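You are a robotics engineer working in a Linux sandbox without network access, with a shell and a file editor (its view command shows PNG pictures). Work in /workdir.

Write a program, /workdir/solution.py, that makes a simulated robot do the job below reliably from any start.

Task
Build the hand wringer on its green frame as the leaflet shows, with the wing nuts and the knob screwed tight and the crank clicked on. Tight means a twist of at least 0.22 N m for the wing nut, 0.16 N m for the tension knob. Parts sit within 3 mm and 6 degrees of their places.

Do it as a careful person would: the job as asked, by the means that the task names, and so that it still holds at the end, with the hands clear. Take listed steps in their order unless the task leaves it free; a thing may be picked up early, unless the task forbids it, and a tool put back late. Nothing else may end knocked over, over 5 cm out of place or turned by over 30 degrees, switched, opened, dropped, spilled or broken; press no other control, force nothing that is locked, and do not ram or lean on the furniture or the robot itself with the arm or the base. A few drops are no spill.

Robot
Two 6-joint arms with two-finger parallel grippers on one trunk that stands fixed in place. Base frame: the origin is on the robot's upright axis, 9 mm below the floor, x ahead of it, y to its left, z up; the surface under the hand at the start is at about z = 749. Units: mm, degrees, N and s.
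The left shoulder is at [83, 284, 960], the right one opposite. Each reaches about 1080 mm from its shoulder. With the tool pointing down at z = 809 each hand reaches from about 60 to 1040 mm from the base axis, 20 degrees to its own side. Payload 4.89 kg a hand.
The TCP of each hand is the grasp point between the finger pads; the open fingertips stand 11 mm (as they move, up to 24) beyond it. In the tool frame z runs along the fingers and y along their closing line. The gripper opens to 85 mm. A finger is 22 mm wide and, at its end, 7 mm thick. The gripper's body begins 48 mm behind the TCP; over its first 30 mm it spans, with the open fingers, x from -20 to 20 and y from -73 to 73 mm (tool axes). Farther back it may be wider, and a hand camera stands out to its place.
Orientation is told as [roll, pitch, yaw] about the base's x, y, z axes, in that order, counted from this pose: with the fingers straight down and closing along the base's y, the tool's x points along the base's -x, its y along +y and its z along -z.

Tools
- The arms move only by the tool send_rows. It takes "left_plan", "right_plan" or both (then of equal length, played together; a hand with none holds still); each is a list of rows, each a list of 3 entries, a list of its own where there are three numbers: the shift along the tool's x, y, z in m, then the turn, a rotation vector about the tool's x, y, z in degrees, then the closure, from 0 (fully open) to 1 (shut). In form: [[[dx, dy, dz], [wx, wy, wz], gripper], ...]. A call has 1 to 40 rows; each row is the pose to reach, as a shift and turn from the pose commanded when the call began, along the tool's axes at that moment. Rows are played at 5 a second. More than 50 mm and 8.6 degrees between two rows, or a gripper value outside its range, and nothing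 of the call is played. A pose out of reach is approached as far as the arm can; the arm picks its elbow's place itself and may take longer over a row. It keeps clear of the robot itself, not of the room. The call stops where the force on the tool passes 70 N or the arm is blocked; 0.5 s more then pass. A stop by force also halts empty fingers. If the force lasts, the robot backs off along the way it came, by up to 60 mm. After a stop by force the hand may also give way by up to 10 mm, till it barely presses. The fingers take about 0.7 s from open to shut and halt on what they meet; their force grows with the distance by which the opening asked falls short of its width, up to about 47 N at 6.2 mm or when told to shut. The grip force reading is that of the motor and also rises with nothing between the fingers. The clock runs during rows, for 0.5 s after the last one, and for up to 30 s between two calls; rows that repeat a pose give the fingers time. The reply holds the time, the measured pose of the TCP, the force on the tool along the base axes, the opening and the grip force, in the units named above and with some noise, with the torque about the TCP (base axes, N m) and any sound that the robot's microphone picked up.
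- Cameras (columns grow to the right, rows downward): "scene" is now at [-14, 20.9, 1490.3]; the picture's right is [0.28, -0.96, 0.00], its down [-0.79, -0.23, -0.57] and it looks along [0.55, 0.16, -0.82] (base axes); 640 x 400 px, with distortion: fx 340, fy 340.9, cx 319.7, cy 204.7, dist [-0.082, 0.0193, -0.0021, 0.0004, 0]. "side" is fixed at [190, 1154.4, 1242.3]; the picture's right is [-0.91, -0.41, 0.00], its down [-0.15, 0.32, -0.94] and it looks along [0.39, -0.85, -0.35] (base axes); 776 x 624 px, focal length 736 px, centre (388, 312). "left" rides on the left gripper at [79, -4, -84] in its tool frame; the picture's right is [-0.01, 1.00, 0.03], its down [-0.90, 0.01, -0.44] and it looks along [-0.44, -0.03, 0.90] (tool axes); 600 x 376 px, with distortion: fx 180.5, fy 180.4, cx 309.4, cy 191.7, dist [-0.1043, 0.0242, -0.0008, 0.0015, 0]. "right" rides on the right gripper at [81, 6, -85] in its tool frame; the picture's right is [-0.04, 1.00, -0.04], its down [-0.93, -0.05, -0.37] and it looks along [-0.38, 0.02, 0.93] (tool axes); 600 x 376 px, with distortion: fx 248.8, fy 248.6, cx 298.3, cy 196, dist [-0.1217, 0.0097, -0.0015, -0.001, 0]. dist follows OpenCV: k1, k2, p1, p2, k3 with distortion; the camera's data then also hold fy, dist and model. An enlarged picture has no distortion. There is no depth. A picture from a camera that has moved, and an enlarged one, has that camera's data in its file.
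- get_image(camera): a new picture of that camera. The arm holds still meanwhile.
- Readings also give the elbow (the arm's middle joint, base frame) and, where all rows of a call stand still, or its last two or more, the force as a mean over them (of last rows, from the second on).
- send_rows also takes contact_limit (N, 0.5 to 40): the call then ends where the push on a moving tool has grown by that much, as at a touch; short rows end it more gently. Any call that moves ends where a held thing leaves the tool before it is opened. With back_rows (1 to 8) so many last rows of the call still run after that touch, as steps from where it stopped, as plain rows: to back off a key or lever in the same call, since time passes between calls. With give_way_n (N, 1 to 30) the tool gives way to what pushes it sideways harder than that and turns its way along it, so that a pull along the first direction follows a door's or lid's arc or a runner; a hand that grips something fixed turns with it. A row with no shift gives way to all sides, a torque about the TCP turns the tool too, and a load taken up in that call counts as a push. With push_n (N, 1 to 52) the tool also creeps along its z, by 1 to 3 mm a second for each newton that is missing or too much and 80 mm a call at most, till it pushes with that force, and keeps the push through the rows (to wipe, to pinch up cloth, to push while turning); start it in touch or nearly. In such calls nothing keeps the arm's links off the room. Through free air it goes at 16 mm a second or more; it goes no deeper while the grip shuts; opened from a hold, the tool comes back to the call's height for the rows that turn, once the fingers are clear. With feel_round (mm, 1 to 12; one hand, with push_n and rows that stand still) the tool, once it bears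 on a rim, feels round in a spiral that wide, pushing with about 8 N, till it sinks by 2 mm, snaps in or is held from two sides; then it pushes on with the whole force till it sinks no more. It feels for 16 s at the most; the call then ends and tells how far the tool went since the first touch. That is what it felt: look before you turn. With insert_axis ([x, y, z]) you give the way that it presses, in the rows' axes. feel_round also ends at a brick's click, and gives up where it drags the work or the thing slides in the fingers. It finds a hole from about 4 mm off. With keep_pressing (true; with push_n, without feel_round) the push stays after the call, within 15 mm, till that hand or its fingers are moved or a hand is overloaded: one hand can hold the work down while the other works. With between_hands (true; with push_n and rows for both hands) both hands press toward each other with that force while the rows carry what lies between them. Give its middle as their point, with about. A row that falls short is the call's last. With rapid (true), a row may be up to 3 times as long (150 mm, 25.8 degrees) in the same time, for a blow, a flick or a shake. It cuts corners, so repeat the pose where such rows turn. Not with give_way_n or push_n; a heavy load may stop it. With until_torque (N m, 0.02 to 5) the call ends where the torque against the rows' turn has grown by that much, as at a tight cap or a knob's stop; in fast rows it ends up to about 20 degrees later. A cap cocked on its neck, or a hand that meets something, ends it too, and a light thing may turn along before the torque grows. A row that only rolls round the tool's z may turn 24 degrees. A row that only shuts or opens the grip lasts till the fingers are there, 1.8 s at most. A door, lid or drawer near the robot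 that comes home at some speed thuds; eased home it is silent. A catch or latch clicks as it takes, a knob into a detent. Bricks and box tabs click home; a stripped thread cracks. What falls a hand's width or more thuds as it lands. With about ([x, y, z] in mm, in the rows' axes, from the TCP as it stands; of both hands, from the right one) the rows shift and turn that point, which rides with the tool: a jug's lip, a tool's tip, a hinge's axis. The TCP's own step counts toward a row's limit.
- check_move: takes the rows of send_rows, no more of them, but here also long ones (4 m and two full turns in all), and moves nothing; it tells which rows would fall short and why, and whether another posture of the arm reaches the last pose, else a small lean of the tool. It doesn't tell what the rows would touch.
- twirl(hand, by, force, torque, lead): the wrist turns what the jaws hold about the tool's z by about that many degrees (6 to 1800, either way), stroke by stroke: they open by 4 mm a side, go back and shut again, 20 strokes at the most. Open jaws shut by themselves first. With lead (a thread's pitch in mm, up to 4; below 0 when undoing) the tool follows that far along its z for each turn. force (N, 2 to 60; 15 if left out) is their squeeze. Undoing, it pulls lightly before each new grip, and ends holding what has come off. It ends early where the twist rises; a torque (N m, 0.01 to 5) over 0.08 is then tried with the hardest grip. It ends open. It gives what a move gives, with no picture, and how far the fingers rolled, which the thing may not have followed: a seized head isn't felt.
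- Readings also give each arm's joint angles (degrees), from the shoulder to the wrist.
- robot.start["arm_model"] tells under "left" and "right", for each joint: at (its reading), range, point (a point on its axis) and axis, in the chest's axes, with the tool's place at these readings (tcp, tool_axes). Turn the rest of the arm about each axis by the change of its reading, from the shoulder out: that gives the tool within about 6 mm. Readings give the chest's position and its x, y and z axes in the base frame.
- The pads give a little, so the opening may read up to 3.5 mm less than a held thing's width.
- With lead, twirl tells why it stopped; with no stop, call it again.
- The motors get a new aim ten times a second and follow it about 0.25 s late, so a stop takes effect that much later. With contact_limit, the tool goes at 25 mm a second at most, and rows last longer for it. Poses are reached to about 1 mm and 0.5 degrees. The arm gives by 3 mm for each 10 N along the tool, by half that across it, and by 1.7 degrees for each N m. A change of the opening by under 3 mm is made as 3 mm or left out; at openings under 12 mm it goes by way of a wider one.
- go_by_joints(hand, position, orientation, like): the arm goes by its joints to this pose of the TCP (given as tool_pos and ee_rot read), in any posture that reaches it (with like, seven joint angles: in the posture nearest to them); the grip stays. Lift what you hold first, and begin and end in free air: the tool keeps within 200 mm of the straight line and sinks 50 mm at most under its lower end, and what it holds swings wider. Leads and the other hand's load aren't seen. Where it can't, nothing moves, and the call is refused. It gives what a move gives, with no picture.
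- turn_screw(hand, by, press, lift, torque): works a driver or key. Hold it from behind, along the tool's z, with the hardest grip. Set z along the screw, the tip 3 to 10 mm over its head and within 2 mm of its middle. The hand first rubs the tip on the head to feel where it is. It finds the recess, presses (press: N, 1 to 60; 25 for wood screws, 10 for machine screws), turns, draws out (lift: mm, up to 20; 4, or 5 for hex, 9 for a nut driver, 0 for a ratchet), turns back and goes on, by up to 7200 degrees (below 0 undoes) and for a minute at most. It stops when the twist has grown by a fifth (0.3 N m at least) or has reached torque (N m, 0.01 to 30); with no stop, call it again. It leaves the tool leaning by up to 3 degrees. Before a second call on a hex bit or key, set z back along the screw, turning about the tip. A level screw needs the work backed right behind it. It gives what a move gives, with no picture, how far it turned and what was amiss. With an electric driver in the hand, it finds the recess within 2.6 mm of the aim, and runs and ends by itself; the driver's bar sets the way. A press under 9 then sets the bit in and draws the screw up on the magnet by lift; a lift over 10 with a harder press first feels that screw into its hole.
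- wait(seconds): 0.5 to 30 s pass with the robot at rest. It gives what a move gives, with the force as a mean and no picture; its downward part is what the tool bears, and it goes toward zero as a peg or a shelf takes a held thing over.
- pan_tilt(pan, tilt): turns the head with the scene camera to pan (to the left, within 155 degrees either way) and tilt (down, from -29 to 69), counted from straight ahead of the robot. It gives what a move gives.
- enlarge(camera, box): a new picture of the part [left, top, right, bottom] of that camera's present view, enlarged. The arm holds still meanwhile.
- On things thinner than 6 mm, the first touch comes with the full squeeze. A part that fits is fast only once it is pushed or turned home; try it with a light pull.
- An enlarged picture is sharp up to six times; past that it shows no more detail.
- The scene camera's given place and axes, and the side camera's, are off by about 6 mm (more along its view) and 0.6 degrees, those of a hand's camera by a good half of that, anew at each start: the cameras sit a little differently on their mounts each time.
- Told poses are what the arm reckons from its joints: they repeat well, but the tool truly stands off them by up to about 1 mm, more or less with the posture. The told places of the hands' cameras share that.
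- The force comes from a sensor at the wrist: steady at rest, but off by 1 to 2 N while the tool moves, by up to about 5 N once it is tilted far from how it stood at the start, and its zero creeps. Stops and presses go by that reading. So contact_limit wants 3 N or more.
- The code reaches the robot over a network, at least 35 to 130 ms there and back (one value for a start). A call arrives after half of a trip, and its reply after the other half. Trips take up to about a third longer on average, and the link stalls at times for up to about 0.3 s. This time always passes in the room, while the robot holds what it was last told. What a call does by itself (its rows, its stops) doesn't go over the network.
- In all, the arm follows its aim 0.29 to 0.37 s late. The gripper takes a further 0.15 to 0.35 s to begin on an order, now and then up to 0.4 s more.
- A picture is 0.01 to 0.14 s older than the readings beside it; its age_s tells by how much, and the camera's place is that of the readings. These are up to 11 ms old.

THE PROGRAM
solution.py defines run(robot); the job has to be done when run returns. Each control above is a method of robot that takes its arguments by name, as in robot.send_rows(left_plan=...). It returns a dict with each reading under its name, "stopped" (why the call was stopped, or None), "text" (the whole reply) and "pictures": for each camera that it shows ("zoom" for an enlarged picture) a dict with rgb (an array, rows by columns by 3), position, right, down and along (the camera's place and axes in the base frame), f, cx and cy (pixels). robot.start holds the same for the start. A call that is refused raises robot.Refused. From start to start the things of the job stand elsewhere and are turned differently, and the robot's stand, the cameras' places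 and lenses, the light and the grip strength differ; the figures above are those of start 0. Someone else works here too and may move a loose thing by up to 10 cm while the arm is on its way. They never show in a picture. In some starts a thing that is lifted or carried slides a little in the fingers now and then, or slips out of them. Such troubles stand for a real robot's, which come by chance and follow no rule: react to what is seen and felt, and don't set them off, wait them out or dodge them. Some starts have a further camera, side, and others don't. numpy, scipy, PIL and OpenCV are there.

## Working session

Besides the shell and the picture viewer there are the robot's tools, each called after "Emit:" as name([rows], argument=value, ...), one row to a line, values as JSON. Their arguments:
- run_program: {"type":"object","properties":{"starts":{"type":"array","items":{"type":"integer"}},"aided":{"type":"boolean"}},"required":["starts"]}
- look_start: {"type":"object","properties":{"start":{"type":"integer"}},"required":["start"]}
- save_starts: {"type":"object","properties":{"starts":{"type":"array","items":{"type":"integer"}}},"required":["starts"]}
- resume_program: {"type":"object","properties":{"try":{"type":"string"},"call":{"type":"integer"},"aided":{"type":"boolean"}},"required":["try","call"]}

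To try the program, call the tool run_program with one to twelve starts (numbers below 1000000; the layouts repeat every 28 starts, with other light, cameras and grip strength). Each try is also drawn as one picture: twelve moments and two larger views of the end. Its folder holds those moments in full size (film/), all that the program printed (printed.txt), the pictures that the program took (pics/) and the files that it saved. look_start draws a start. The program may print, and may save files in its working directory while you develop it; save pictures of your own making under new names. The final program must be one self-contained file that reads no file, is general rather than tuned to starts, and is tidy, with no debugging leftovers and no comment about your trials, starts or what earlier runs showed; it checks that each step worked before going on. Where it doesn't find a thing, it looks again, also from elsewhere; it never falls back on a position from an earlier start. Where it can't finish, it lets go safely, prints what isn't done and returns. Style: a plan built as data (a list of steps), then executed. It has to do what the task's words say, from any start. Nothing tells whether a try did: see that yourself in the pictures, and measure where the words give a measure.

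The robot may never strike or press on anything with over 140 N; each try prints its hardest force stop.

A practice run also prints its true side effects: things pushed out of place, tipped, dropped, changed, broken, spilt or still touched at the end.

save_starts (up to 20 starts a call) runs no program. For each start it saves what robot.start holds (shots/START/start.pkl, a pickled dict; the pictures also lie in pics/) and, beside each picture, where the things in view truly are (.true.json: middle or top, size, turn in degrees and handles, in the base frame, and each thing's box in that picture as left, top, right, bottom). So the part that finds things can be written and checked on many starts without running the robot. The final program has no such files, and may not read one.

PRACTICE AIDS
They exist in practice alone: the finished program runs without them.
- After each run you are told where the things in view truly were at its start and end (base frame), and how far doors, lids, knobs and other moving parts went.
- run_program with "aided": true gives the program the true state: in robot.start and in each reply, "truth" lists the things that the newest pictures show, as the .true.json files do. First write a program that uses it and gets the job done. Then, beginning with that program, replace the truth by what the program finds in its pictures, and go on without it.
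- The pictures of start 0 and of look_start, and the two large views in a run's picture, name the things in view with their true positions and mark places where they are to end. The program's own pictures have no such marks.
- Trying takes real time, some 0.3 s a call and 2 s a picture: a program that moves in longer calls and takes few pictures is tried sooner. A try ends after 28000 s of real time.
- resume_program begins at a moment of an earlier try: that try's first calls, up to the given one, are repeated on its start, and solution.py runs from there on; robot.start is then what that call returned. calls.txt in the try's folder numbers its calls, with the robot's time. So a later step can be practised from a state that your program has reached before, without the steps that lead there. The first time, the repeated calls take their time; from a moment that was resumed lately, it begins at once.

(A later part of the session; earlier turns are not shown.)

```bash
cd /workdir/dev && cat p5_world.py p5b_survey.py
```

```text
# ---------------------------------------------------------------- what stands where, and the ways between

@dataclass(eq=False)
class Thing:
    kind: Kind
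    pose: np.ndarray
    state: str = "loose"      # or "held", "lost", "fitted", "fixed"

    @property
    def corners(self):
        return apply(self.pose, self.kind.shape.corners)

    @property
    def centre(self):
        return apply(self.pose, self.kind.shape.centre)


@dataclass
class Load:
    thing: Thing
    grasp: Grasp
    pose: np.ndarray          # of the thing, in the tool's axes
    gap: float = 0.0

    def tool_at(self, pose):
        """The tool's pose that brings the thing to this pose."""
        spin = heading((self.grasp.pose @ self.pose)[:3, 0]) if self.thing.kind.round else 0
        return pose @ turn(z=spin) @ inv(self.pose)


def lifted(pose, height):
    return shift(z=height) @ pose


def backed(tool, length):
    return tool @ shift(z=-length)


def lean_and_yaw(tool):
    """The tool's orientation as a lean from straight down, after a turn about the upright."""
    axis = np.cross(-Z, tool[:3, 2])
    lean = unit(axis) * math.degrees(math.atan2(np.linalg.norm(axis), -tool[2, 2]))
    return lean, heading(-(turn(*-lean) @ tool)[:3, 0])


def eased(arm, tool, most):
    """The tool's pose, leaned about its fingertips by as little as brings it within reach."""
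    tips, axis = shift(*apply(tool, 15 * Z)), unit(np.cross(tool[:3, 3] - arm.shoulder, Z))
    leaned = (tips @ turn(*axis * angle) @ inv(tips) @ tool for angle in np.arange(0, most, 0.5))
    return next((pose for pose in leaned if arm.posture(pose)), tool)


BENCH_HEIGHT = 745.0      # a first guess, till the frame is found
MOST_LEEWAY = 70


class World:
    LINK_RADIUS = 62.0

    def __init__(self, robot):
        self.robot = robot
        self.arms = [Arm(robot, "left"), Arm(robot, "right")]
        self.things = []
        self.frame = None

    @property
    def table(self):
        return self.frame.pose[2, 3] if self.frame else BENCH_HEIGHT

    def of(self, kind, state=None):
        return [thing for thing in self.things if thing.kind is kind and state in (None, thing.state)]

    def screens(self, picture, arm=None, but=None):
        """What may hide a thing in this picture."""
        near = [(t.kind.shape, t.pose) for t in self.things if t is not but and t.state != "held"]
        return near + ([arm.screen(picture)] if arm else [])

    def clearance(self, arm, tool, gap, load=None, skip=(), limit=25.0, floor=True):
        """How far the hand, its arm and its load keep from everything, up to the limit; None if out of reach."""
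        posture = arm.posture(tool)
        if posture is None:
            return None
        links = posture[2]
        bodies = [(gripper(round(gap)), tool)] + ([(load.thing.kind.shape, tool @ load.pose)] if load else [])
        if floor:
            limit = min(limit, min(apply(T, s.corners)[:, 2].min() for s, T in bodies) - self.table + 1)
        limit = min(limit, links[:, 2].min() - self.LINK_RADIUS - self.table)
        for thing in self.things:
            if thing.state != "held" and thing not in skip and not (load and thing is load.thing):
                for shape, pose in bodies:
                    limit = distance(shape, pose, thing.kind.shape, thing.pose, limit)
                near = links[np.linalg.norm(links - thing.centre, axis=1) < thing.kind.shape.radius + 80]
                if len(near):
                    skin = apply(thing.pose, thing.kind.shape.skin[::3])
                    limit = min(limit, np.linalg.norm(near[:, None] - skin, axis=2).min() - self.LINK_RADIUS,
                                -thing.kind.shape.depth(apply(inv(thing.pose), near)).max() + 25)
        return limit

    def is_clear(self, arm, tools, gap, margin, **more):
        for tool in tools:
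            room = self.clearance(arm, tool, gap, limit=margin, **more)
            if room is None or room < margin:
                return False
        return True

    def sweep(self, arm, A, B, height):
        """Up from A to the height, across to over B and down; the wrist keeps away from its stop."""
        (lean_a, yaw_a), (lean_b, yaw_b) = lean_and_yaw(A), lean_and_yaw(B)
        ends = [arm.posture(T) for T in (A, B)]
        yaw_a, yaw_b = (yaw if end is None else end[0] + end[1] + wrap(yaw - end[0] - end[1])
                        for yaw, end in zip((yaw_a, yaw_b), ends))
        a, b = np.r_[A[:2, 3], max(height, A[2, 3]), lean_a, yaw_a], np.r_[B[:2, 3], max(height, B[2, 3]), lean_b, yaw_b]
        n = max(1, math.ceil(np.linalg.norm((b - a)[:3]) / 40),
                math.ceil((np.linalg.norm(lean_b - lean_a) + abs(yaw_b - yaw_a)) / 8))
        across = [shift(*v[:3]) @ turn(*v[3:6]) @ turn(z=v[6]) @ DOWN for v in np.linspace(a, b, n + 1)]
        rise = between(A, across[0]) if height > A[2, 3] + 0.5 else []
        sink = between(across[-1], B) if height > B[2, 3] + 0.5 else []
        return rise, across, sink

    def straight_route(self, arm, A, B, gap, load):
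        """A low, clear way for the tool up from A, straight across and down to B, or None."""
        room = [self.clearance(arm, T, gap, load) for T in (A, B)]
        if room[1] is None or (room[0] is None and arm.leeway < MOST_LEEWAY):
            return None
        room = [-99 if r is None else min(r - 1.5, 12) for r in room]
        low, high = sorted((A[2, 3], B[2, 3]))

        @functools.lru_cache(None)
        def free_above(end, height):
            return room[end] == -99 or self.is_clear(arm, [lifted((A, B)[end], height)], gap, min(room[end], 2.5), load=load)
        for height in np.r_[np.arange(high, max(high + 1, self.table + 480), 30), np.arange(high - 50, low - 50, -50)]:
            rise, across, sink = self.sweep(arm, A, B, height)
            postures = [arm.posture(T) for T in across[1:]]
            spun = [posture[1] for posture in postures if posture]
            halves = [T for a, b in zip(across[:-1], across[1:]) for T in between(a, b, 21, 4.2)]
            if all(postures) and np.abs(spun).max() < 174 and (np.abs(np.diff(spun)) < 60).all() \
                    and all(free_above(end, h) for end in (0, 1) for h in range(15, int(height - (A, B)[end][2, 3]) + 1, 15)) \
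                    and self.is_clear(arm, halves[:-1], gap, max(room) if np.linalg.norm((A - B)[:2, 3]) > 80 else min(room), load=load):
                return rise + across[1:] + sink
        return None

    def route(self, arm, A, B, gap, load=None):
        """A clear way from A to B, if need be with a step away from the frame or round by the robot's side; or None."""
        way, outward = self.straight_route(arm, A, B, gap, load), self.frame.pose[:3, 0] if self.frame else X
        if way or arm.posture(B) is None:
            return way
        asides = [shift(*outward * length) @ T for length in (-35, 35, -70, 70) for T in (A, B)]
        rounds = [upright_tool(x, arm.side * y, self.table + 350) for x, y in ((470, 250), (400, 60), (560, 480))]
        overs = [eased(arm, upright_tool(*T[:2, 3], self.table + height, lean_and_yaw(T)[1]), 40) for height in (310, 370) for T in (A, B)]
        for via in [backed(A, 60), backed(B, 60)] + overs + asides[:4] + rounds + asides[4:]:
            first = self.is_clear(arm, [via], gap, 4, load=load) and self.straight_route(arm, A, via, gap, load)
            second = first and self.straight_route(arm, via, B, gap, load)
            if second:
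                return first + second
        return None

    def way_to(self, arm, goal, gap=None):
        """A clear way from where the hand is, if need be one that is less easy for the arm; or None."""
        way = None
        for leeway in (0, 15, 35, MOST_LEEWAY):
            arm.leeway = leeway
            way = way or self.route(arm, arm.aim, goal, max(arm.gap, gap or 0, 0), arm.load)
        arm.leeway = 0
        return way

    def park_pose(self, arm):
        return upright_tool(330, arm.side * 740, self.table + 380, arm.side * 45)

    def go(self, arm, goal, gap=None):
        """Takes the tool to the goal, with the other arm out of the way."""
        other = self.arms[1 - self.arms.index(arm)]
        if goal is not None and apart(other.pose, self.park_pose(other))[0] > 20:
            self.go(other, None)
        goal = self.park_pose(arm) if goal is None else goal
        roomy = self.way_to(arm, goal, gap)
        way = roomy or self.way_to(arm, goal)
        if way is None:
            raise Trouble("no clear way for the %s arm" % arm.name)
        arm.follow(way, gap if roomy else None, settle=2)
        if not roomy:
            arm.set_gap(gap)
        if 3 < apart(arm.pose, goal)[0] < 60:
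            arm.settle_at(goal)
        if apart(arm.pose, goal)[0] > 8:
            arm.barred.append(backed(goal, arm.hand)[:3, 3])
            raise Trouble("the %s arm fell short" % arm.name)


# ---------------------------------------------------------------- looking round

MOUNT_SPREAD = (3, 3, 5, 0.35, 0.35, 0.35)


def variety(tools):
    """How much the orientations of these poses differ, about all axes."""
    turns = np.array([tool[:3, :3] for tool in tools])
    turns -= turns.mean(0)
    return round(np.linalg.det(np.einsum("kij,kil->jl", turns, turns) + 0.01 * np.eye(3)), 9)


class Surveyor(World):
    def viewpoints(self, arm, target, length, leans=(0, 18, 36), margin=25):
        """The tool's poses from which its camera, at that length, has the target well clear of the fingers."""
        aim = arm.mount[:3, 3] + length * np.array([-0.26, 0, 0.966])
        for yaw, lean in itertools.product(sorted(range(-150, 181, 30), key=abs), leans):
            tool = shift(*target) @ turn(z=yaw) @ turn(y=-lean) @ DOWN @ shift(*-aim)
            if self.is_clear(arm, [tool], FULL_GAP, margin) and abs(arm.posture(tool)[1]) < 160:
                yield tool

    def overhead(self, picture, space, arm=None, but=None):
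        return Overhead(picture, space, self.screens(picture, arm, but))

    def find_frame(self):
        """Finds the frame and the leaflet roughly, with the head's camera."""
        for arm in self.arms:
            self.go(arm, None, FULL_GAP)
        space = box((350, 1150), (-400, 600), (self.table, self.table + 260))
        for pan, tilt in ((12, 50), (-5, 42), (25, 56)):
            self.robot.pan_tilt(pan=pan, tilt=tilt)
            view = self.overhead(Picture(self.robot.get_image(camera="scene")["pictures"]["scene"]), space)
            keep("scene", view.source)
            for kind, least in ((FRAME, 0.4), (LEAFLET, 0.28)):
                if not self.of(kind):
                    self.things += [Thing(kind, pose, "fixed") for _, pose, _ in search([view], [kind], [], (least,))]
            if len(self.things) == 2:
                break
        if not self.of(FRAME):
            raise Trouble("the frame is not in sight")
        self.frame = self.of(FRAME)[0]

    def mount_by_pads(self, arm):
        """How the hand's camera sits, going by where it shows the open pads; and that fit's merit."""
        picture = Picture(self.robot.get_image(camera=arm.name)["pictures"][arm.name])

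        def place(x, _):
            return inv(arm.told_mount @ motion(x))
        fit = max((fit_edges([picture], PADS, place, MOUNT_SPREAD, (3, 2, 1.2, 0.8), start=np.r_[start, 0, 0, 0])
                   for start in box((-6, -2, 2, 6), (-6, -2, 2, 6), (-8, 0, 8))), key=lambda fit: fit.merit)
        say("pads", arm.name, fit.merit, fit.x)
        return arm.told_mount @ motion(fit.x), fit.merit

    def view_frame(self, arm):
        """Pictures of the frame from all round, each with its arm and with the frame's pose in the camera's axes."""
        choice, tools, views, merit = list(self.viewpoints(arm, self.frame.centre, 390, margin=40)), [], [], 0
        while choice and len(tools) < 4:
            tools.append(choice.pop(int(np.argmax([variety(tools + [tool]) for tool in choice]))))
        for tool in sorted(tools, key=lambda T: arm.side * arm.posture(T)[1]):
            try:
                self.go(arm, tool, FULL_GAP)
            except Trouble:
                continue
            if merit < 0.92:
                arm.mount, merit = max((arm.mount, merit), self.mount_by_pads(arm), key=lambda fit: fit[1])
            picture = arm.look(self.frame.corners, 25)
            view = self.overhead(picture, self.around(self.frame.centre, 220, STUD_TOP), arm, self.frame)
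            pose, ray = view.match(FRAME, [self.frame.pose], 55)[0][1], unit(self.frame.centre - picture.pose[:3, 3])
            for depth in (0, -10, 10, -20, 20):
                fit, support = refine([picture], FRAME.shape, shift(*ray * depth) @ pose, (8, 8, 8, 0.5, 0.5, 2),
                                      (8, 6, 4, 3, 2, 1.5, 1, 0.7), [arm.screen(picture)])
                if support > 0.62:
                    self.frame.pose = upright(fit)
                    views.append((picture, arm, inv(picture.pose) @ fit))
                    break
            say("frame view", arm.name, support, depth, six_of(fit))
        if len(views) < 2:
            raise Trouble("the frame does not show well enough")
        return views

    def calibrate(self, views):
        """Finds the frame exactly, and how each hand's camera truly sits."""
        spread, middle = np.array((8, 8, 8, 2) + 2 * MOUNT_SPREAD), shift(*FRAME.shape.centre)

        def unpack(x):
            return (self.frame.pose @ motion(np.r_[x[:3], 0, 0, x[3]]),
                    {arm: arm.told_mount @ motion(six) for arm, six in zip(self.arms, x[4:].reshape(2, 6))})

        def misfit(x):
            frame, mounts = unpack(x)
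            return np.concatenate(
                [x / spread] + [six_of(mounts[arm] @ inv(arm.mount)) / np.repeat((0.15, 0.5), 3) for arm in self.arms]
                + [six_of(inv(frame @ middle) @ picture.tool @ mounts[arm] @ fit @ middle) / np.repeat((0.4, 0.15), 3)
                   for picture, arm, fit in views])
        fit = least_squares(misfit, np.zeros(len(spread)), loss="soft_l1", x_scale=spread)      # dev
        say("calibrated", fit.x[4:], np.abs(fit.fun).max(), six_of(self.frame.pose))
        self.frame.pose, mounts = unpack(least_squares(misfit, np.zeros(len(spread)), loss="soft_l1", x_scale=spread).x)
        for picture, arm, _ in views:
            arm.mount = mounts[arm]
            picture.pose = picture.tool @ arm.mount
            keep("cal", picture)

    def around(self, point, reach, height=110):
        return box(pm(reach), pm(reach), (0, height)) + [point[0], point[1], self.table]

    def look_down(self, spot, length, half, turned=0):
        """A picture of the table round the spot from above, with the arm that took it, if a hand gets there."""
        target = np.r_[spot[:2], self.table]
        for arm in sorted(self.arms, key=lambda arm: np.linalg.norm(arm.shoulder - target)):
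            tools = list(itertools.islice(self.viewpoints(arm, target, length, (-10, 8, 25), 30), 4 * turned + 1))
            if tools and not arm.load and self.way_to(arm, tools[-1]):
                self.go(arm, tools[-1], FULL_GAP)
                patch = shift(*target) @ turn(z=heading(tools[-1][:3, 0]))
                picture = arm.look(apply(patch, box(pm(0.6 * half), pm(half), (0,))), 0)
                keep("sweep", picture)
                return [(picture, arm)]
        return []

    def missing(self):
        return [kind for kind in LOOSE for _ in range(kind.count - len(self.of(kind)))]

    def add_found(self, views, wanted, leasts):
        for kind, pose, score in search(views, wanted, self.screens(None), leasts):
            self.things.append(Thing(kind, pose))
            self.things[-1].score = score

    def take_stock(self, shots):
        """Finds whatever is not yet known in the pictures, the large things first."""
        space = box((-370, 340), (-660, 620), (0, 110)) + self.frame.pose[:3, 3]
        views = [self.overhead(picture, space, arm) for picture, arm in shots]
        self.add_found(views, [kind for kind in self.missing() if kind.shape.radius > 35], (0.6, 0.47))
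        rollers = self.of(GREY, "loose") + self.of(WHITE, "loose")
        if len(rollers) == 2 and not self.of(CRADLE):
            x, y, _ = (rollers[0].pose + rollers[1].pose)[:3, 3] / 2
            self.things.append(Thing(CRADLE, shift(x, y, self.table) @ turn(z=heading(rollers[0].pose[:3, 0])), "fixed"))
            for view in views:
                view.cover(CRADLE.shape, self.things[-1].pose)
        self.add_found(views, self.missing(), (0.5, 0.42))

    def place_leaflet(self, shots):
        for leaflet in self.of(LEAFLET):
            space = self.around(leaflet.centre, 260, 200)
            views = [self.overhead(picture, space, arm, leaflet) for picture, arm in shots]
            for view in views:
                view.maps["print"] //= 10
            pivot = shift(*leaflet.centre)
            poses = [pivot @ turn(z=yaw) @ inv(pivot) @ lifted(leaflet.pose, self.table - leaflet.pose[2, 3]) for yaw in range(-10, 11, 2)]
            starts = sorted((max(view.match(LEAFLET, poses, 45), key=lambda m: m[0]) for view in views), key=lambda m: -m[0])
            fits = []
            for start in [shift(dx) @ pose for _, pose, _ in starts[:3] for dx in (0, 12)] + poses[::2]:
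                fits.append(refine([view.source for view in views], LEAFLET.shape, start, (15, 15, 0.3, 0.05, 0.05, 8),
                                   (18, 12, 8, 5, 3, 2), [(FRAME.shape, self.frame.pose)]))
                if fits[-1][1] > 0.62:
                    break
            say("leaflet", [(round(f[1], 2), six_of(f[0])[[0, 1, 5]]) for f in fits])
            leaflet.pose = max(fits, key=lambda fit: fit[1])[0]

    def scan_table(self, turned=0):
        offsets = ((-160, -400), (90, -380), (-190, -20), (170, 0), (110, 400), (-160, 380))
        return [shot for offset in offsets for shot in self.look_down(self.frame.pose[:2, 3] + offset, 470 - 70 * turned, 320, turned)]

    def survey(self):
        self.find_frame()
        views = [view for arm in self.arms for view in self.view_frame(arm)]
        self.calibrate(views)
        shots = [view[:2] for view in views] + self.scan_table()
        self.place_leaflet(shots)
        self.take_stock(shots)
        if self.missing():
            self.take_stock(self.scan_table(1))
        self.area = np.vstack([thing.corners[:, :2] for thing in self.things if thing.kind is not LEAFLET])
        say("survey", [(t.kind.name, round(t.score, 2)) for t in self.things if getattr(t, "score", 1) < 0.5], [k.name for k in self.missing()])

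    def share_shown(self, eye, thing, but):
        """How much of the thing is not hidden from the eye by the others."""
        points = apply(thing.pose, thing.kind.shape.skin[::len(thing.kind.shape.skin) // 60 + 1])
        shown = np.ones(len(points), bool)
        for shape, pose in self.screens(None, but=but):
            shown &= ~shape.hides(apply(inv(pose), eye), apply(inv(pose), points))
        return shown.mean()

    def round_trip(self, thing, count, but):
        """Takes a hand to so many places round the thing from which it shows well, and yields the arm at each."""
        choices, rays, last = [], [], None
        for arm, length in itertools.product(self.arms, thing.kind.shape.radius + np.array((190, 280, 380))):
            for tool in self.viewpoints(arm, thing.centre, length, (-10, 10, 30), 15) if not arm.load else ():
                eye = apply(tool, arm.mount[:3, 3])
                choices.append((self.share_shown(eye, thing, but) - length / 600, unit(eye - thing.centre), arm, tool))
        while choices and len(rays) < count:
            worth = [shown + 0.15 * (arm is last) + 0.8 * min([np.linalg.norm(ray - other) for other in rays] or [ray[2]])
                     for shown, ray, arm, _ in choices]
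            _, ray, arm, tool = choices.pop(int(np.argmax(worth)))
            if self.way_to(arm, tool):
                self.go(arm, tool, FULL_GAP)
                rays.append(ray)
                last = arm
                yield arm

    def inspect(self, thing):
        """Looks at a thing closely, from several sides, to tell how it lies; returns whether it is what it seemed."""
        space = self.around(thing.centre, thing.kind.shape.radius + 30, max(40, np.ptp(thing.corners[:, 2])))
        views = []
        for arm in self.round_trip(thing, 3, thing):
            picture = arm.look(space, 0)
            views.append(Overhead(picture, space, [(UPPER_FRAME, self.frame.pose), arm.screen(picture)]))
        if not views:
            return False
        guess = thing.pose      # dev
        thing.pose, support = best_pose(views, thing.kind, thing.pose, self.backdrop(thing))
        score = rate(views, thing.kind, thing.pose)
        say(" inspect", thing.kind.name, support, score, thing.centre, thing.pose[2, :3], truth(self, thing, thing.pose))
        inspected(self, views, thing, guess)      # dev
        clashes = any(overlap(thing.kind.shape, thing.pose, *other) for other in self.backdrop(thing))
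        return support + 2 * score + thing.kind.ragged > (1.9 if clashes else 1.5)

    def backdrop(self, but=None, paint=""):
        """The shapes among which a thing that has fallen is looked for; with a paint, only the frame, the leaflet
        and those of that paint."""
        return [(UPPER_FRAME if t is self.frame else t.kind.shape, t.pose) for t in self.things
                if t is not but and t.state not in ("held", "lost") and (paint in t.kind.paints or t.kind in FACING)]

    def find_again(self, kind, spot):
        """Looks for a thing that is not where it was: round that spot first, then all over the table.
        Returns whether it is found."""
        half, mirages = kind.shape.radius + 120, []
        space = box((-420, 380), (-700, 680), (0, 110)) + self.frame.pose[:3, 3]
        for look in (lambda: self.look_down(spot, 2 * half + 30, 1.6 * half) + self.look_down(spot, 440, 400, 1),
                     self.scan_table, lambda: self.scan_table(1)):
            shots = look()
            for known in (self.backdrop(), self.backdrop(paint=kind.paints.split()[0])):
                views = [Overhead(picture, space, known + [arm.screen(picture)]) for picture, arm in shots]
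                seen = sorted(sightings(views, kind, kind.faces + kind.tumbled, known, 3), key=lambda s: -s[0])
                say(" sightings", kind.name, [(round(s, 2), apply(T, kind.shape.centre)[:2].round().tolist()) for s, T in seen[:5]])
                for score, pose in seen:
                    thing = Thing(kind, pose)
                    if score > 0.38 and all(np.linalg.norm(thing.centre - other) > 25 for other in mirages):
                        mirages.append(thing.centre)
                        self.things.append(thing)
                        if self.inspect(thing):
                            return True
                        self.things.remove(thing)
        return False
```

```bash
cd /workdir/dev && cat p2_parts.py p3_robot.py
```

```text
# ---------------------------------------------------------------- the gripper

X, Y, Z = np.eye(3)
FULL_GAP = 85.0


def fingertip(gap):
    """How far the fingertips stand beyond the TCP at this opening."""
    return math.sqrt(57.5 ** 2 - (37 - (FULL_GAP - gap) / 2) ** 2) - 33


def slab(half, outline):
    return np.array([(x, y, z) for y, z in outline for x in pm(half)], float)


@functools.lru_cache(None)
def gripper(gap, whole=True):
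    """The gripper in the tool's axes, at an opening of whole millimetres; if whole, with its wrist and camera."""
    y, t = gap / 2, fingertip(gap)
    swing = math.asin(37 / 57.5) - math.asin((37 - (FULL_GAP - gap) / 2) / 57.5)
    ky = 30.6 + 31.5 * math.cos(swing) + 3.75 * math.sin(swing)
    kz = -83.5 + 31.5 * math.sin(swing) - 3.75 * math.cos(swing)
    finger = [box(pm(11), (y, y + 7), (t - 37.5, t)),
              slab(7.5, [(y + 7, t - 4), (y + 12.5, t - 6), (y + 13, t - 38), (y + 7, t - 38)]),
              slab(13.5, [(y + 7, t - 42), (y + 28, t - 44), (y + 31, t - 49), (ky + 6, kz), (ky, kz - 6), (ky - 6, kz)]),
              slab(19.5, [(y + 2, t - 43), (y + 8, t - 38), (y + 14, t - 44), (19, -82), (8, -77)]),
              slab(7, [(25, -90), (ky, kz - 6), (ky, kz + 6), (25, -78)])]
    body = [np.vstack([box(pm(17), pm(24), (-60,)), lathe([(39, -100), (39, -145)], sides=12)]), box(pm(17), pm(20), (-60, -50.5)),
            lathe([(41, -145), (41, -200)], sides=12), box((-55, -30), pm(25), (-130, -85)),
            apply(shift(86, 0, -94) @ turn(y=-25), box(pm(19), pm(21), pm(17))), box((35, 80), pm(8), (-130, -98))]
    return Shape(mirrored(finger, 1) + (body if whole else body[:2]), step=5.0)


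PADS = Shape(mirrored([box((9.4, 9.5), (45.3, 50.7), (-25, 10.1))], 1),      # the open pads' grey sides and far edges
             [(box(pm(9.5), (side * 42.4,), (-25, 10.1))[[0, 1, 3, 1]], -side * Y) for side in (1, -1)], step=1.5)


@dataclass(eq=False)
class Grasp:
    pose: np.ndarray      # of the tool, in the part's axes
    width: float
    cost: float = 0.0
    slack: float = 13.0   # how much wider the fingers open

    @property
    def opening(self):
        return min(FULL_GAP, self.width + self.slack)

    def narrow(self):
        return replace(self, slack=7.0)


ALL_ROUND = tuple(range(-180, 180, 15))


def pinches(points, closing, width, beyond, tilts=(0,), approach=-Z):
    """Grasps that close through one of the points and whose fingertips reach so far beyond it; the tool is
    tilted about the closing line, and either way round. Earlier points and depths are the better ones."""
    found = []
    for (i, point), (j, depth), tilt in itertools.product(enumerate(points), enumerate(beyond), tilts):
        z = turn(*closing * tilt)[:3, :3] @ approach
        T = shift(*(point + z * (depth - fingertip(width))))
        T[:3, :3] = np.c_[np.cross(closing, z), closing, z]
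        found += [Grasp(T @ turn(z=spin), width, 0.5 * i + j + abs(tilt) / 15) for spin in (0, 180)]
    return found


def along(ys, z):
    return [(0, y, z) for y in ys]


# ---------------------------------------------------------------- the wringer
# The frame's axes: x across it, y along the rollers toward the gears, z up from the table under its middle.

POST_Y, POST_TOP, SLOT_FLOOR, STUD_TOP = 105.0, 198.0, 58.0, 226.3
GREY_AXIS, WHITE_AXIS, BRIDGE_TOP, BOSS_TOP, BAR_TOP = 82.0, 127.5, 210.0, 218.0, 191.0
STUDS = ((-26.0, POST_Y), (26.0, -POST_Y))


def rim(radius, at, axis=2, side=1):
    return lathe([(radius, 0)], at, axis, 16), side * np.eye(3)[axis]


def peg(radius, bottom, top, x=0.0, y=0.0, chamfer=1.2):
    return lathe([(radius, bottom), (radius, top - chamfer), (radius - chamfer, top)], (x, y, 0), sides=16)


def frame_shape():
    post = np.vstack([box((10.5, 36), (100, 110), (SLOT_FLOOR, POST_TOP - 5)), box((13.5, 36), (101.5, 108.5), (POST_TOP,))])
    solids = mirrored([post, box((30.2, 83.8), (73.2, 99.8), (73, 80)), peg(3.5, 80, 91.3, 60, 82)], 0, 1)
    solids += mirrored([box(pm(36), (100, 110), (8, SLOT_FLOOR)), box(pm(19.8), (88, 91), (8, 12))], 1)
    solids += mirrored([box((28, 31), pm(59.8), (8, 12)), box((32.8, 36.6), (110, 149), (50, 60)),
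                        box((24, 32.8), (110, 117), (50, 59))], 0)
    solids += [box(pm(44.6), (-121.8, 150.5), (0, 8)), box(pm(36.6), (110, 149), (8, 50)),
               box(pm(36.6), (149, 152.3), (50, 60.5))]
    for x, y in STUDS:
        solids += [peg(4, POST_TOP, STUD_TOP, x, y, 1.0), peg(3.85, POST_TOP, 208.3, -x, y)]
    return Shape(solids, step=3.0)


def bearing_solids():
    horn = np.vstack([box((10.3, 18), (5.7, 11.7), (14,)), box((11.8, 18), (7.1, 11.7), (23,))])
    return [box(pm(10), pm(5.7), (0, 14))] + mirrored([box(pm(18), (5.7, 11.7), (0, 14))], 1) + mirrored([horn], 0, 1)


def roller_solids():
    return [lathe([(21, -91.5), (23, -89.5), (23, 89.5), (21, 91.5)], axis=1, sides=32),
            lathe([(9.9, -120.5), (9.9, 120.5)], axis=1), lathe([(25.8, 120.5), (25.8, 132.5)], axis=1)]


def pan_outline(inset, z):
    corner = np.array([(19.9, 79.9, z)]) + (6 - inset) * np.array([X, unit(X + Y), Y])
    return np.vstack([corner, corner[::-1] * [-1, 1, 1], corner * [-1, -1, 1], corner[::-1] * [1, -1, 1]])


def nut_solids():
    outline = ((6, 1.8), (11.5, 1.8), (19.8, 12), (19.8, 21.3), (12.8, 21.3), (6, 10))
    return [lathe([(9, 0), (9, 11)])] + mirrored([np.array([(x, y, z) for x, z in outline for y in pm(1.8)])], 0)


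def knob_solids():
    head = lathe([(10.2, 44.6), (19.1, 48.4), (19.1, 59), (17.6, 60.5)], sides=36)
    lobes = 1 + 0.04 * np.cos(6 * np.arctan2(head[:, 1:2], head[:, :1])) * [1, 1, 0]
    return [head * lobes, lathe([(4, 0), (4.9, 1), (4.9, 44.6)], sides=16)]


def leaflet_shape():
    lean = turn(y=30)
    cells = [box((0,), (y, y + 134.4), (z, z + 87))[[0, 1, 3, 2]] for y in (-201.6, -67.2, 67.2) for z in (8, 95, 182)]
    return Shape([apply(lean, box((0, 2), pm(210), (0, 297)))], [(apply(lean, cell), -lean[:3, 0]) for cell in cells], step=6.0)


def spins(step, height=0.0):
    """Turns about z in these steps; with a height, also those of a part of that height turned upside down."""
    flips = [UPRIGHT] + [shift(z=height) @ turn(y=180)] * bool(height)
    return [flip @ turn(z=angle) for flip in flips for angle in range(0, 360, step)]


UPRIGHT = np.eye(4)


@dataclass(eq=False)
class Kind:
    name: str
    paints: str                   # of its solids, in order; the last one is for all the rest
    shape: Shape
    hollow: Shape = None          # its shape with the inner walls, where only these tell which way up it lies
    count: int = 1
    twins: tuple = (UPRIGHT,)     # turns that leave it the same
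    faces: tuple = (UPRIGHT,)     # turns from its own axes to the ways in which it lies; it is set down on the first
    tumbled: tuple = ()           # further ways in which it may come to lie
    toppling: tuple = ()          # leans from which it topples onto the first face
    holds: tuple = ()             # grasps with which it is fitted
    others: tuple = ()            # further grasps, to move it or to turn it over on the table
    raised: float = 0.0           # how far above the table it is kept
    round: bool = False           # whether its turn about its own z is of no account
    play: float = 90.0            # how far a round thing may be turned against the fingers that take it
    ragged: float = 0.0           # the share of its outline that shows no edge
    wrench: Grasp = None          # the grasp with which it is screwed down
    pitch: float = 0.0

    def __post_init__(self):
        self.faces = [self.resting(face, self.raised) for face in self.faces]
        self.tumbled = [self.resting(face, 0) for face in self.tumbled]
        self.toppling = [self.resting(face, 0) for face in self.toppling]

    def resting(self, face, height):
        x, y, _ = apply(face, self.shape.centre)
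        return shift(-x, -y, height - apply(face, self.shape.corners)[:, 2].min()) @ face


LITTLE = (0, -15, 15)
SLIGHT = LITTLE + (-30, 30)
HALFWAY = (-45, 45, -37, 37, -53, 53)

FRAME = Kind("frame", "green", frame_shape())
UPPER_FRAME = Shape([solid for solid in FRAME.shape.solids if solid[:, 2].max() > 15], step=6.0)
PAN = Kind(
    "drip pan", "steel", Shape([np.vstack([pan_outline(0, 0), pan_outline(0, 21.7)])], [(pan_outline(2, 21.7), Z)]),
    hollow=Shape([box(pm(23.9), pm(83.9), (0, 2))] + mirrored([box((23.9, 25.9), pm(82), (0, 21.7))], 0)
                 + mirrored([box(pm(22), (83.9, 85.9), (0, 21.7))], 1)),
    twins=spins(180), tumbled=[turn(x=180), turn(x=90), turn(y=90)],
    holds=pinches(along((22, 10, 35), 15), X, 52, (6,), LITTLE),
    others=pinches(along((0, 45), 15), X, 52, (6,), SLIGHT) + pinches(along((66,), 11), X, 52, (6, 1.5), ALL_ROUND)
    + pinches(along((0, 35), 7), X, 52, (6,), SLIGHT, Z)
    + pinches([(-14, y, 11) for y in (0, 70)], Z, 21.7, (6,), (0,) + HALFWAY, X))
PALE = Kind(
    "pale bearing block", "wood", Shape(bearing_solids(), step=1.0),
    count=2, twins=spins(180), tumbled=[turn(x=90), turn(y=90), turn(x=180)],
    holds=pinches([(0, 0, 9.5)], Y, 23.4, (4.5, 1.5, -0.5), SLIGHT + (-45, 45, -53, 53)),
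    others=pinches([(0, 0, 9.5)], Y, 23.4, (4.5, 0), ALL_ROUND) + pinches([(0, 0, 9.5)], X, 36, (4.5, 0), ALL_ROUND))
DARK = Kind(
    "dark bearing block", "brown",
    Shape([solid * [1, 1, -1] + [0, 0, 23] for solid in bearing_solids()] + [peg(5.2, 23, 34, chamfer=2)], step=1.0),
    count=2, twins=spins(180), tumbled=[turn(x=90), turn(y=90), turn(x=126), turn(y=143.4)],
    holds=pinches([(0, 0, 17)], Y, 23.4, (4,), SLIGHT),
    others=pinches([(0, 0, 16)], Y, 23.4, (5, 0), ALL_ROUND) + pinches([(0, 0, 16)], X, 36, (5, 0), ALL_ROUND))
SPRING = Kind(
    "coil spring", "wire", Shape([lathe([(9.2, 0.5), (9.2, 27)])], [rim(6.8, (0, 0, 27)), rim(6.8, (0, 0, 0.5), side=-1)], step=1.0),
    count=2, twins=spins(30, 27.5), tumbled=[turn(x=90)], round=True, ragged=0.15,
    holds=pinches([(0, 0, 17)], Y, 18.4, (5,), SLIGHT),
    others=pinches([(0, 0, 16)], Y, 18.4, (5, 0, -1.5), ALL_ROUND))
GREY = Kind(
    "grey roller", "grey steel", Shape(roller_solids() + [lathe([(6.3, -139), (6.3, -120.5)], axis=1)]),
    tumbled=[turn(x=0.8)], raised=4.9,
    holds=[grasp for grasp in pinches(along((12, -12), 0), X, 46, (11,), pm(15) + pm(22))      # its near end in view
           if grasp.pose[1, 3] * grasp.pose[1, 0] > 0 < grasp.pose[2, 0]])
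WHITE = Kind("white roller", "white steel", Shape(roller_solids()), tumbled=[turn(x=0.8)], raised=4.9, holds=GREY.holds)
BAR = Kind(
    "pressure bar", "brown", Shape([box(pm(15), pm(98.4), (0, 12))] + mirrored([box(pm(9.7), (98.4, 115.2), (0, 12))], 1)),
    twins=spins(180, 12), tumbled=[turn(y=90)], toppling=[turn(y=40)],
    holds=pinches(along((0, 20, 40), 7), X, 30, (4.5, 2), LITTLE),
    others=pinches(along((60, 80), 7), X, 30, (4.5, 0), SLIGHT) + pinches([(-8, y, 6) for y in (0, 60)], Z, 12, (4,), (0,), X))
GUARD = Kind(
    "gear guard", "red",
    Shape([box(pm(31.9), (12.4, 14.9), (0, 107.7)), box(pm(29.4), (-14.9, 12.4), (105.2, 107.7))]
          + mirrored([box((29.4, 31.9), (-14.9, 12.4), (0, 107.7))], 0)),
    tumbled=[turn(x=90), turn(x=-90), turn(y=90), turn(y=-90), turn(x=180)],
    holds=pinches([(0, 3, 97)], X, 64, (8,), SLIGHT),
    others=pinches([(0, 0, 95), (0, 0, 80)], X, 64, (8, 4), ALL_ROUND) + pinches([(-22, 0, 99), (22, 0, 99)], Y, 29.8, (8,), ALL_ROUND))
BRIDGE = Kind(
    "top bridge", "green",
    Shape([box(pm(13.9), pm(93.6), (0, 12)), lathe([(13, 12), (13, 20)])] + mirrored([box(pm(35.9), (93.6, 116.4), (0, 12))], 1),
          [rim(4.75, (x, y, 12)) for x in pm(26) for y in pm(POST_Y)] + [rim(6.6, (0, 0, 20))]),
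    twins=spins(180), tumbled=[turn(x=175.6), turn(x=90), turn(y=90)], toppling=[turn(y=40)],
    holds=pinches(along((0, 20, 40), 7), X, 28, (4.5, 2), LITTLE),
    others=pinches(along((60, 75), 7), X, 28, (4.5, 0), SLIGHT) + pinches(along((101,), 6), X, 72, (4, -4.5), ALL_ROUND)
    + pinches(along((25, 60), 5), X, 28, (4.5,), LITTLE, Z) + pinches([(-6, y, 6) for y in pm(30)], Z, 12, (8,), (0,), X))
NUT = Kind(
    "wing nut", "brass", Shape(nut_solids(), [rim(3.9, (0, 0, 0), side=-1), rim(3.9, (0, 0, 11))], step=1.0),
    count=2, twins=spins(180), faces=[UPRIGHT] + [turn(x=90) @ turn(z=roll) for roll in (0, -21, 21)],
    tumbled=[turn(x=125)], toppling=[turn(x=36)], round=True, play=7,
    holds=pinches([(0, 0, 10.5)], X, 39.8, (1.3, -0.2, -1.9, -3.5), (0,) + HALFWAY),
    others=pinches([(0, 0, 15)], X, 39.8, (2.2, 1), (-118, 118)) + pinches([(0, 0, 19)], X, 39.8, (7,), (-90, 90)),
    wrench=pinches([(0, 0, 16.5)], X, 39.8, (8,))[0], pitch=1.25)
KNOB = Kind(
    "tension knob", "black steel", Shape(knob_solids(), step=1.0),
    twins=spins(60), faces=[turn(x=90) @ turn(z=90), turn(x=90)], tumbled=[turn(x=72), turn(x=180)], round=True,
    holds=[grasp for grasp in pinches([(0, 0, 55)], Y, 38.9, (8,), HALFWAY) if grasp.pose[2, 0] < 0],      # its shaft in view
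    others=pinches([(0, 0, 55)], Y, 38.9, (8, -4), ALL_ROUND) + pinches([(0, 0, 30), (0, 0, 15)], Y, 9.8, (4,), ALL_ROUND)
    + pinches([(0, 12, 53.5)], Z, 14, (4,), SLIGHT, -Y),
    wrench=pinches([(0, 0, 55)], Y, 38.9, (12,))[0], pitch=1.5)
BOARD = Kind(
    "feed board", "wood", Shape([box(pm(26), pm(97), (0, 12))], [rim(4.25, (0, y, 12)) for y in pm(82)]),
    count=2, twins=spins(180), tumbled=[turn(y=90)], toppling=[turn(y=40)],
    holds=[grasp for depth, tilts in ((4.5, (0,)), (2.5, pm(15)), (0, pm(30)), (-1.5, pm(37)))
           for grasp in pinches(along((0, 25, -25, 50, -50), 7), X, 52, (depth,), tilts)],
    others=pinches(along((75,), 7), X, 52, (4.5, 0), SLIGHT) + pinches([(-16, y, 6) for y in (0, *pm(60))], Z, 12, (8,), (0,), X))
CRANK = Kind(
    "crank", "red red wood",
    Shape([lathe([(12.8, -23.5), (12.8, 0)], axis=1), box((0, 65.5), (-21.8, -12.2), pm(4.8)),
           lathe([(8.8, -21.8), (13, -32), (13, -76), (9, -82)], (58, 0, 0), axis=1)],
          [(box(pm(5.85), (0,), pm(5.85))[[0, 1, 3, 2]], Y)], step=1.5),
    tumbled=[turn(y=180)],
    holds=[g for side in (-Z, Z) for g in pinches([(58, -45, 0), (58, -62, 0)], X, 26, (10, 7, 5), SLIGHT, side)],
    others=[g for side in (-Z, Z) for g in pinches([(28, -17, 0)], Y, 9.8, (9, 4), SLIGHT, side)
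            + pinches([(0, -12, 0)], Y, 23.5, (8, 4), SLIGHT, side)])
SQUARE = Shape([np.vstack([box(pm(5.5), (-17.3, 0), pm(5.5)), box(pm(4), (-18.8,), pm(4))]),      # the grey roller's end
                lathe([(9.9, 0), (9.9, 3.5)], axis=1)], step=0.7)
STAND = Kind(
    "wooden stand", "wood", Shape([box(pm(26), pm(26), (0, 3.3)), box(pm(20), pm(20), (3.3, 24))]),
    twins=spins(90), faces=[UPRIGHT, turn(x=180)])
CRADLE = Kind("cradle", "wood", Shape([box(pm(20), pm(49), (0, 5))] + mirrored([box(pm(72), (48, 62), (0, 8))], 1)))
LEAFLET = Kind("leaflet", "print", leaflet_shape())
ROLLERS = (GREY, WHITE)
FACING = (FRAME, LEAFLET)      # these face the robot
LOOSE = (GUARD, BRIDGE, CRANK, BOARD, BAR, GREY, WHITE, PAN, KNOB, STAND, DARK, NUT, PALE, SPRING)


# ---------------------------------------------------------------- the arms and cameras

class Trouble(Exception):
    """Something did not go as it should; the step looks again and retries."""


DOWN = turn(y=180)
SCATTER = np.diag([0.3, 0.3, 0.3, 0.2, 0.2, 0.2]) ** 2


def upright_tool(x, y, z, yaw=0.0):
    return shift(x, y, z) @ turn(z=yaw) @ DOWN


def between(A, B, length=40.0, angle=7.5):
    """Poses in even steps from A (left out) to B."""
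    d = six_of(inv(A) @ B)
    n = max(1, math.ceil(np.linalg.norm(d[:3]) / length), math.ceil(np.linalg.norm(d[3:]) / angle))
    return [A @ motion(d * k / n) for k in range(1, n + 1)]


def enlarged(robot, camera, view, points, margin):
    """An enlarged picture of the part of the view that holds the points."""
    near = np.atleast_2d(points)
    near = near[(near - view.pose[:3, 3]) @ view.pose[:3, 2] > 25]
    size = np.array([view.width, view.height], float)
    uv = np.clip(view.project(near), 0, size) if len(near) else np.array([[0, 0], size])
    pad = margin * view.scale(near.mean(0)) if len(near) else 0
    half = size / 2 * np.clip(((np.ptp(uv, axis=0) + 2 * pad) / size).max(), 1 / 6, 1)
    if half[0] > 0.42 * size[0]:
        return robot.get_image(camera=camera)["pictures"][camera]
    middle = np.clip((uv.min(0) + uv.max(0)) / 2, half, size - half)
    return robot.enlarge(camera=camera, box=[int(v) for v in np.r_[middle - half, middle + half]])["pictures"]["zoom"]


class Arm:
    def __init__(self, robot, name):
        self.robot, self.name = robot, name
        self.side = 1 if name == "left" else -1
        model = robot.start["arm_model"][name]
        point, axis = np.array(model["point"]) + robot.start["chest position"], np.array(model["axis"])
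        across, wrist = axis[1], point[6] + axis[6] * ((point[5] - point[6]) @ axis[6])
        self.shoulder = np.r_[point[0, :2], point[1, 2]]
        self.upper, self.fore, self.knuckle = (np.linalg.norm(np.cross(b - a, across)) for a, b in
                                               ((point[1], point[3]), (point[3], point[4]), (point[4], wrist)))
        self.offset = (wrist - point[0]) @ across
        self.hand = np.linalg.norm(np.array(model["tcp"]) + robot.start["chest position"] - wrist)
        self.sense = -np.sign(axis[6] @ (np.array(model["tcp"]) + robot.start["chest position"] - wrist))
        self.closure, self.load = 0.0, None
        self.barred = []          # places beyond which the wrist did not get
        self.leeway = 0           # by how much it may go beyond what is easy for it
        self.read(robot.start)
        self.aim, self.doubt = self.pose, 0.05 * SCATTER
        self.view = Picture(robot.start["pictures"][name])
        self.told_mount = inv(self.pose) @ self.view.pose
        self.mount = self.told_mount.copy()

    def read(self, reply):
        self.pose = shift(*reply[self.name + "_tool_pos"])
        self.pose[:3, :3] = Rotation.from_euler("xyz", reply[self.name + "_ee_rot"], degrees=True).as_matrix() @ DOWN[:3, :3]
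        self.gap = reply[self.name + "_finger_gap"]
        self.force = np.array(reply[self.name + "_contact_force"])
        self.torque = np.array(reply[self.name + "_wrist_torque"])
        self.spin = self.sense * reply[self.name + "_joint angles"][-1]
        self.reply = reply
        return reply

    def posture(self, tool):
        """For a pose of the tool: the arm's heading, the wrist's spin and points along the arm's last links,
        or None where the arm cannot take it with ease."""
        z = tool[:3, 2]
        wrist = tool[:3, 3] - self.hand * z
        span = wrist - self.shoulder
        if math.hypot(*span[:2]) < abs(self.offset) + 60 or (wrist[0] < 230 - self.leeway and abs(wrist[1]) < 300) \
                or any(np.linalg.norm(wrist - point) < 45 - self.leeway for point in self.barred):
            return None
        course = math.atan2(span[1], span[0]) - math.asin(self.offset / math.hypot(*span[:2]))
        ahead = np.array([math.cos(course), math.sin(course), 0])
        across = np.array([-ahead[1], ahead[0], 0])
        if abs(z @ across) > 0.93 + self.leeway / 3000:
            return None
        link = unit(np.cross(z, across))
        knuckle = wrist - self.knuckle * link
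        r, h = (knuckle - self.shoulder) @ ahead, knuckle[2] - self.shoulder[2]
        cosine = (r * r + h * h - self.upper ** 2 - self.fore ** 2) / (2 * self.upper * self.fore)
        if not -0.88 - self.leeway / 3000 < cosine < 0.975 + min(self.leeway, 45) / 3000:
            return None
        bend = math.acos(cosine)
        lean = math.atan2(r, h) - math.atan2(self.fore * math.sin(bend), self.upper + self.fore * cosine)
        pitch = math.degrees(lean + bend + math.atan2(link[2], link @ ahead))
        spin = math.degrees(math.atan2(-np.cross(link, tool[:3, 0]) @ -z, -link @ tool[:3, 0]))
        if not -55 < pitch < 262:
            return None
        elbow = self.shoulder + self.upper * (math.sin(lean) * ahead + math.cos(lean) * Z)
        forearm = knuckle - self.offset * across
        outward = -np.sign(self.offset) * across
        links = ((wrist + 45 * z, wrist - 20 * z), (wrist, knuckle - 20 * link), (knuckle, forearm + 25 * outward), (forearm, elbow))
        links = np.vstack([np.linspace(a, b, 2 + int(np.linalg.norm(a - b) / 35)) for a, b in links])
        if np.linalg.norm(links[:, :2] - self.shoulder[:2] * [1, -1], axis=1).min() < 300 - self.leeway:
            return None
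        return math.degrees(course), spin, links

    def reckon(self, aim, doubt=0.0, at_rest=True):
        """Rows count from the commanded pose, which is not told: it is tracked, and drawn toward the measured one."""
        step = inv(self.aim) @ aim
        carry = np.kron(np.eye(2), step[:3, :3].T)
        carry[:3, 3:] = step[:3, :3].T @ np.cross(np.radians(step[:3, 3]), np.eye(3))
        self.aim, self.doubt = aim, carry @ self.doubt @ carry.T + (doubt + 0.003) * SCATTER
        miss = six_of(inv(aim) @ self.pose)
        if np.linalg.norm(miss[:3]) > 12: say("  MISS", self.robot._n, miss, at_rest, self.force, self.reply[self.name + "_joint angles"])      # dev
        if at_rest and np.linalg.norm(self.force[:2]) < 4 and abs(self.force[2]) < 9:
            if miss @ np.linalg.solve(self.doubt + SCATTER, miss) > 40:
                self.doubt += 20 * SCATTER
            gain = self.doubt @ np.linalg.inv(self.doubt + SCATTER)
            self.aim, self.doubt = aim @ motion(gain @ miss), self.doubt - gain @ self.doubt

    def halted(self, expected):
        """Whether the last call stopped early, as it might. Any other stop is trouble, and so is a load that is gone."""
        stopped = self.reply["stopped"] or ""
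        if self.load and (self.gap < self.load.gap - 4 or "left the tool" in stopped):
            say("  SLIP", self.robot._n, stopped[:60], self.gap, self.load.gap, self.pose[:3, 3], self.pose[:3, 3] - self.load.thing.centre)      # dev
            raise Trouble("the %s slipped from the fingers" % self.load.thing.kind.name)
        if stopped and not expected:
            raise Trouble(stopped)
        return bool(stopped)

    def follow(self, poses, gap=None, settle=0, **stops):
        """Plays the poses, as rows; returns whether one of the stops ended them."""
        if gap is not None:
            self.closure = float(np.clip(1 - gap / FULL_GAP, 0, 1))
        poses = list(poses) + [poses[-1]] * settle
        while poses:
            back, rows = inv(self.aim), []
            for pose in poses[:40]:
                d = six_of(back @ pose)
                if np.linalg.norm(d[3:]) > 165:
                    break
                rows.append([(d[:3] / 1000).tolist(), d[3:].tolist(), self.closure])
            if self.read(self.robot.send_rows(**{self.name + "_plan": rows}, **stops))["stopped"]:
                line = [T for a, b in zip([self.aim] + poses, poses[:len(rows)]) for T in between(a, b, 0.5, 0.5)]
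                self.reckon(min(line, key=lambda T: sum(apart(T, self.pose))), 2)
            else:
                self.reckon(poses[len(rows) - 1], at_rest=len(rows) == len(poses))
            if self.halted(stops):
                return True
            if sum(apart(self.pose, poses[len(rows) - 1])) > 40:
                self.barred.append(self.pose[:3, 3] - self.hand * self.pose[:3, 2])
                self.reckon(self.pose, 2)
                raise Trouble("the %s arm fell short" % self.name)
            poses = poses[len(rows):]
            if poses:
                poses = between(self.aim, poses[0], 48, 8.4) + poses[1:]
        return False

    def move(self, goal, length=40.0, angle=7.5, **options):
        return self.follow(between(self.aim, goal, length, angle), **options)

    def settle_at(self, goal):
        """Goes gently to a nearby pose, exactly if it is in free air."""
        for _ in range(3):
            if self.move(goal, 5, 2, settle=1, contact_limit=12) or apart(self.pose, goal)[0] < 0.7:
                break

    def feel_to(self, goal, limit=6.0, length=3.0):
        """Goes straight to the pose, slowly; returns whether the tool met something on the way."""
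        return self.move(goal, length, 1.5, contact_limit=limit)

    def roll(self, angle, step=22.5, pitch=0.0, **stops):
        """Turns the tool about its own axis, along a thread of that pitch; returns whether a stop ended the turn."""
        count = max(1, math.ceil(abs(angle) / step))
        for turns in np.array_split(np.full(count, angle / count), math.ceil(count / 40)):
            before = self.spin
            rows = [[[0, 0, pitch * a / 360e3], [0, 0, a], self.closure] for a in turns.cumsum().tolist()]
            stopped = self.read(self.robot.send_rows(**{self.name + "_plan": rows}, **stops))["stopped"]
            done = before - self.spin if stopped else turns.sum()
            self.reckon(self.aim @ shift(z=pitch * done / 360) @ turn(z=done), 2 if stopped else 0)
            if self.halted(stops):
                return True
        return False

    def retreat(self, length=50):
        """Draws the hand back along its fingers, as far as the arm goes with ease."""
        poses = between(self.aim, self.aim @ shift(z=-length), 15)
        self.follow(poses[:2] + list(itertools.takewhile(self.posture, poses[2:])), settle=1)

    def set_gap(self, gap):
        self.follow([self.aim], gap)

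    def look(self, points, margin=12.0):
        self.view.pose = self.pose @ self.mount
        data = enlarged(self.robot, self.name, self.view, points, margin)
        tool = camera_pose(data) @ inv(self.told_mount)
        return Picture(data, tool @ self.mount, tool)

    def screen(self, picture):
        return gripper(round(min(max(self.gap, 0), FULL_GAP)), False), picture.tool
```

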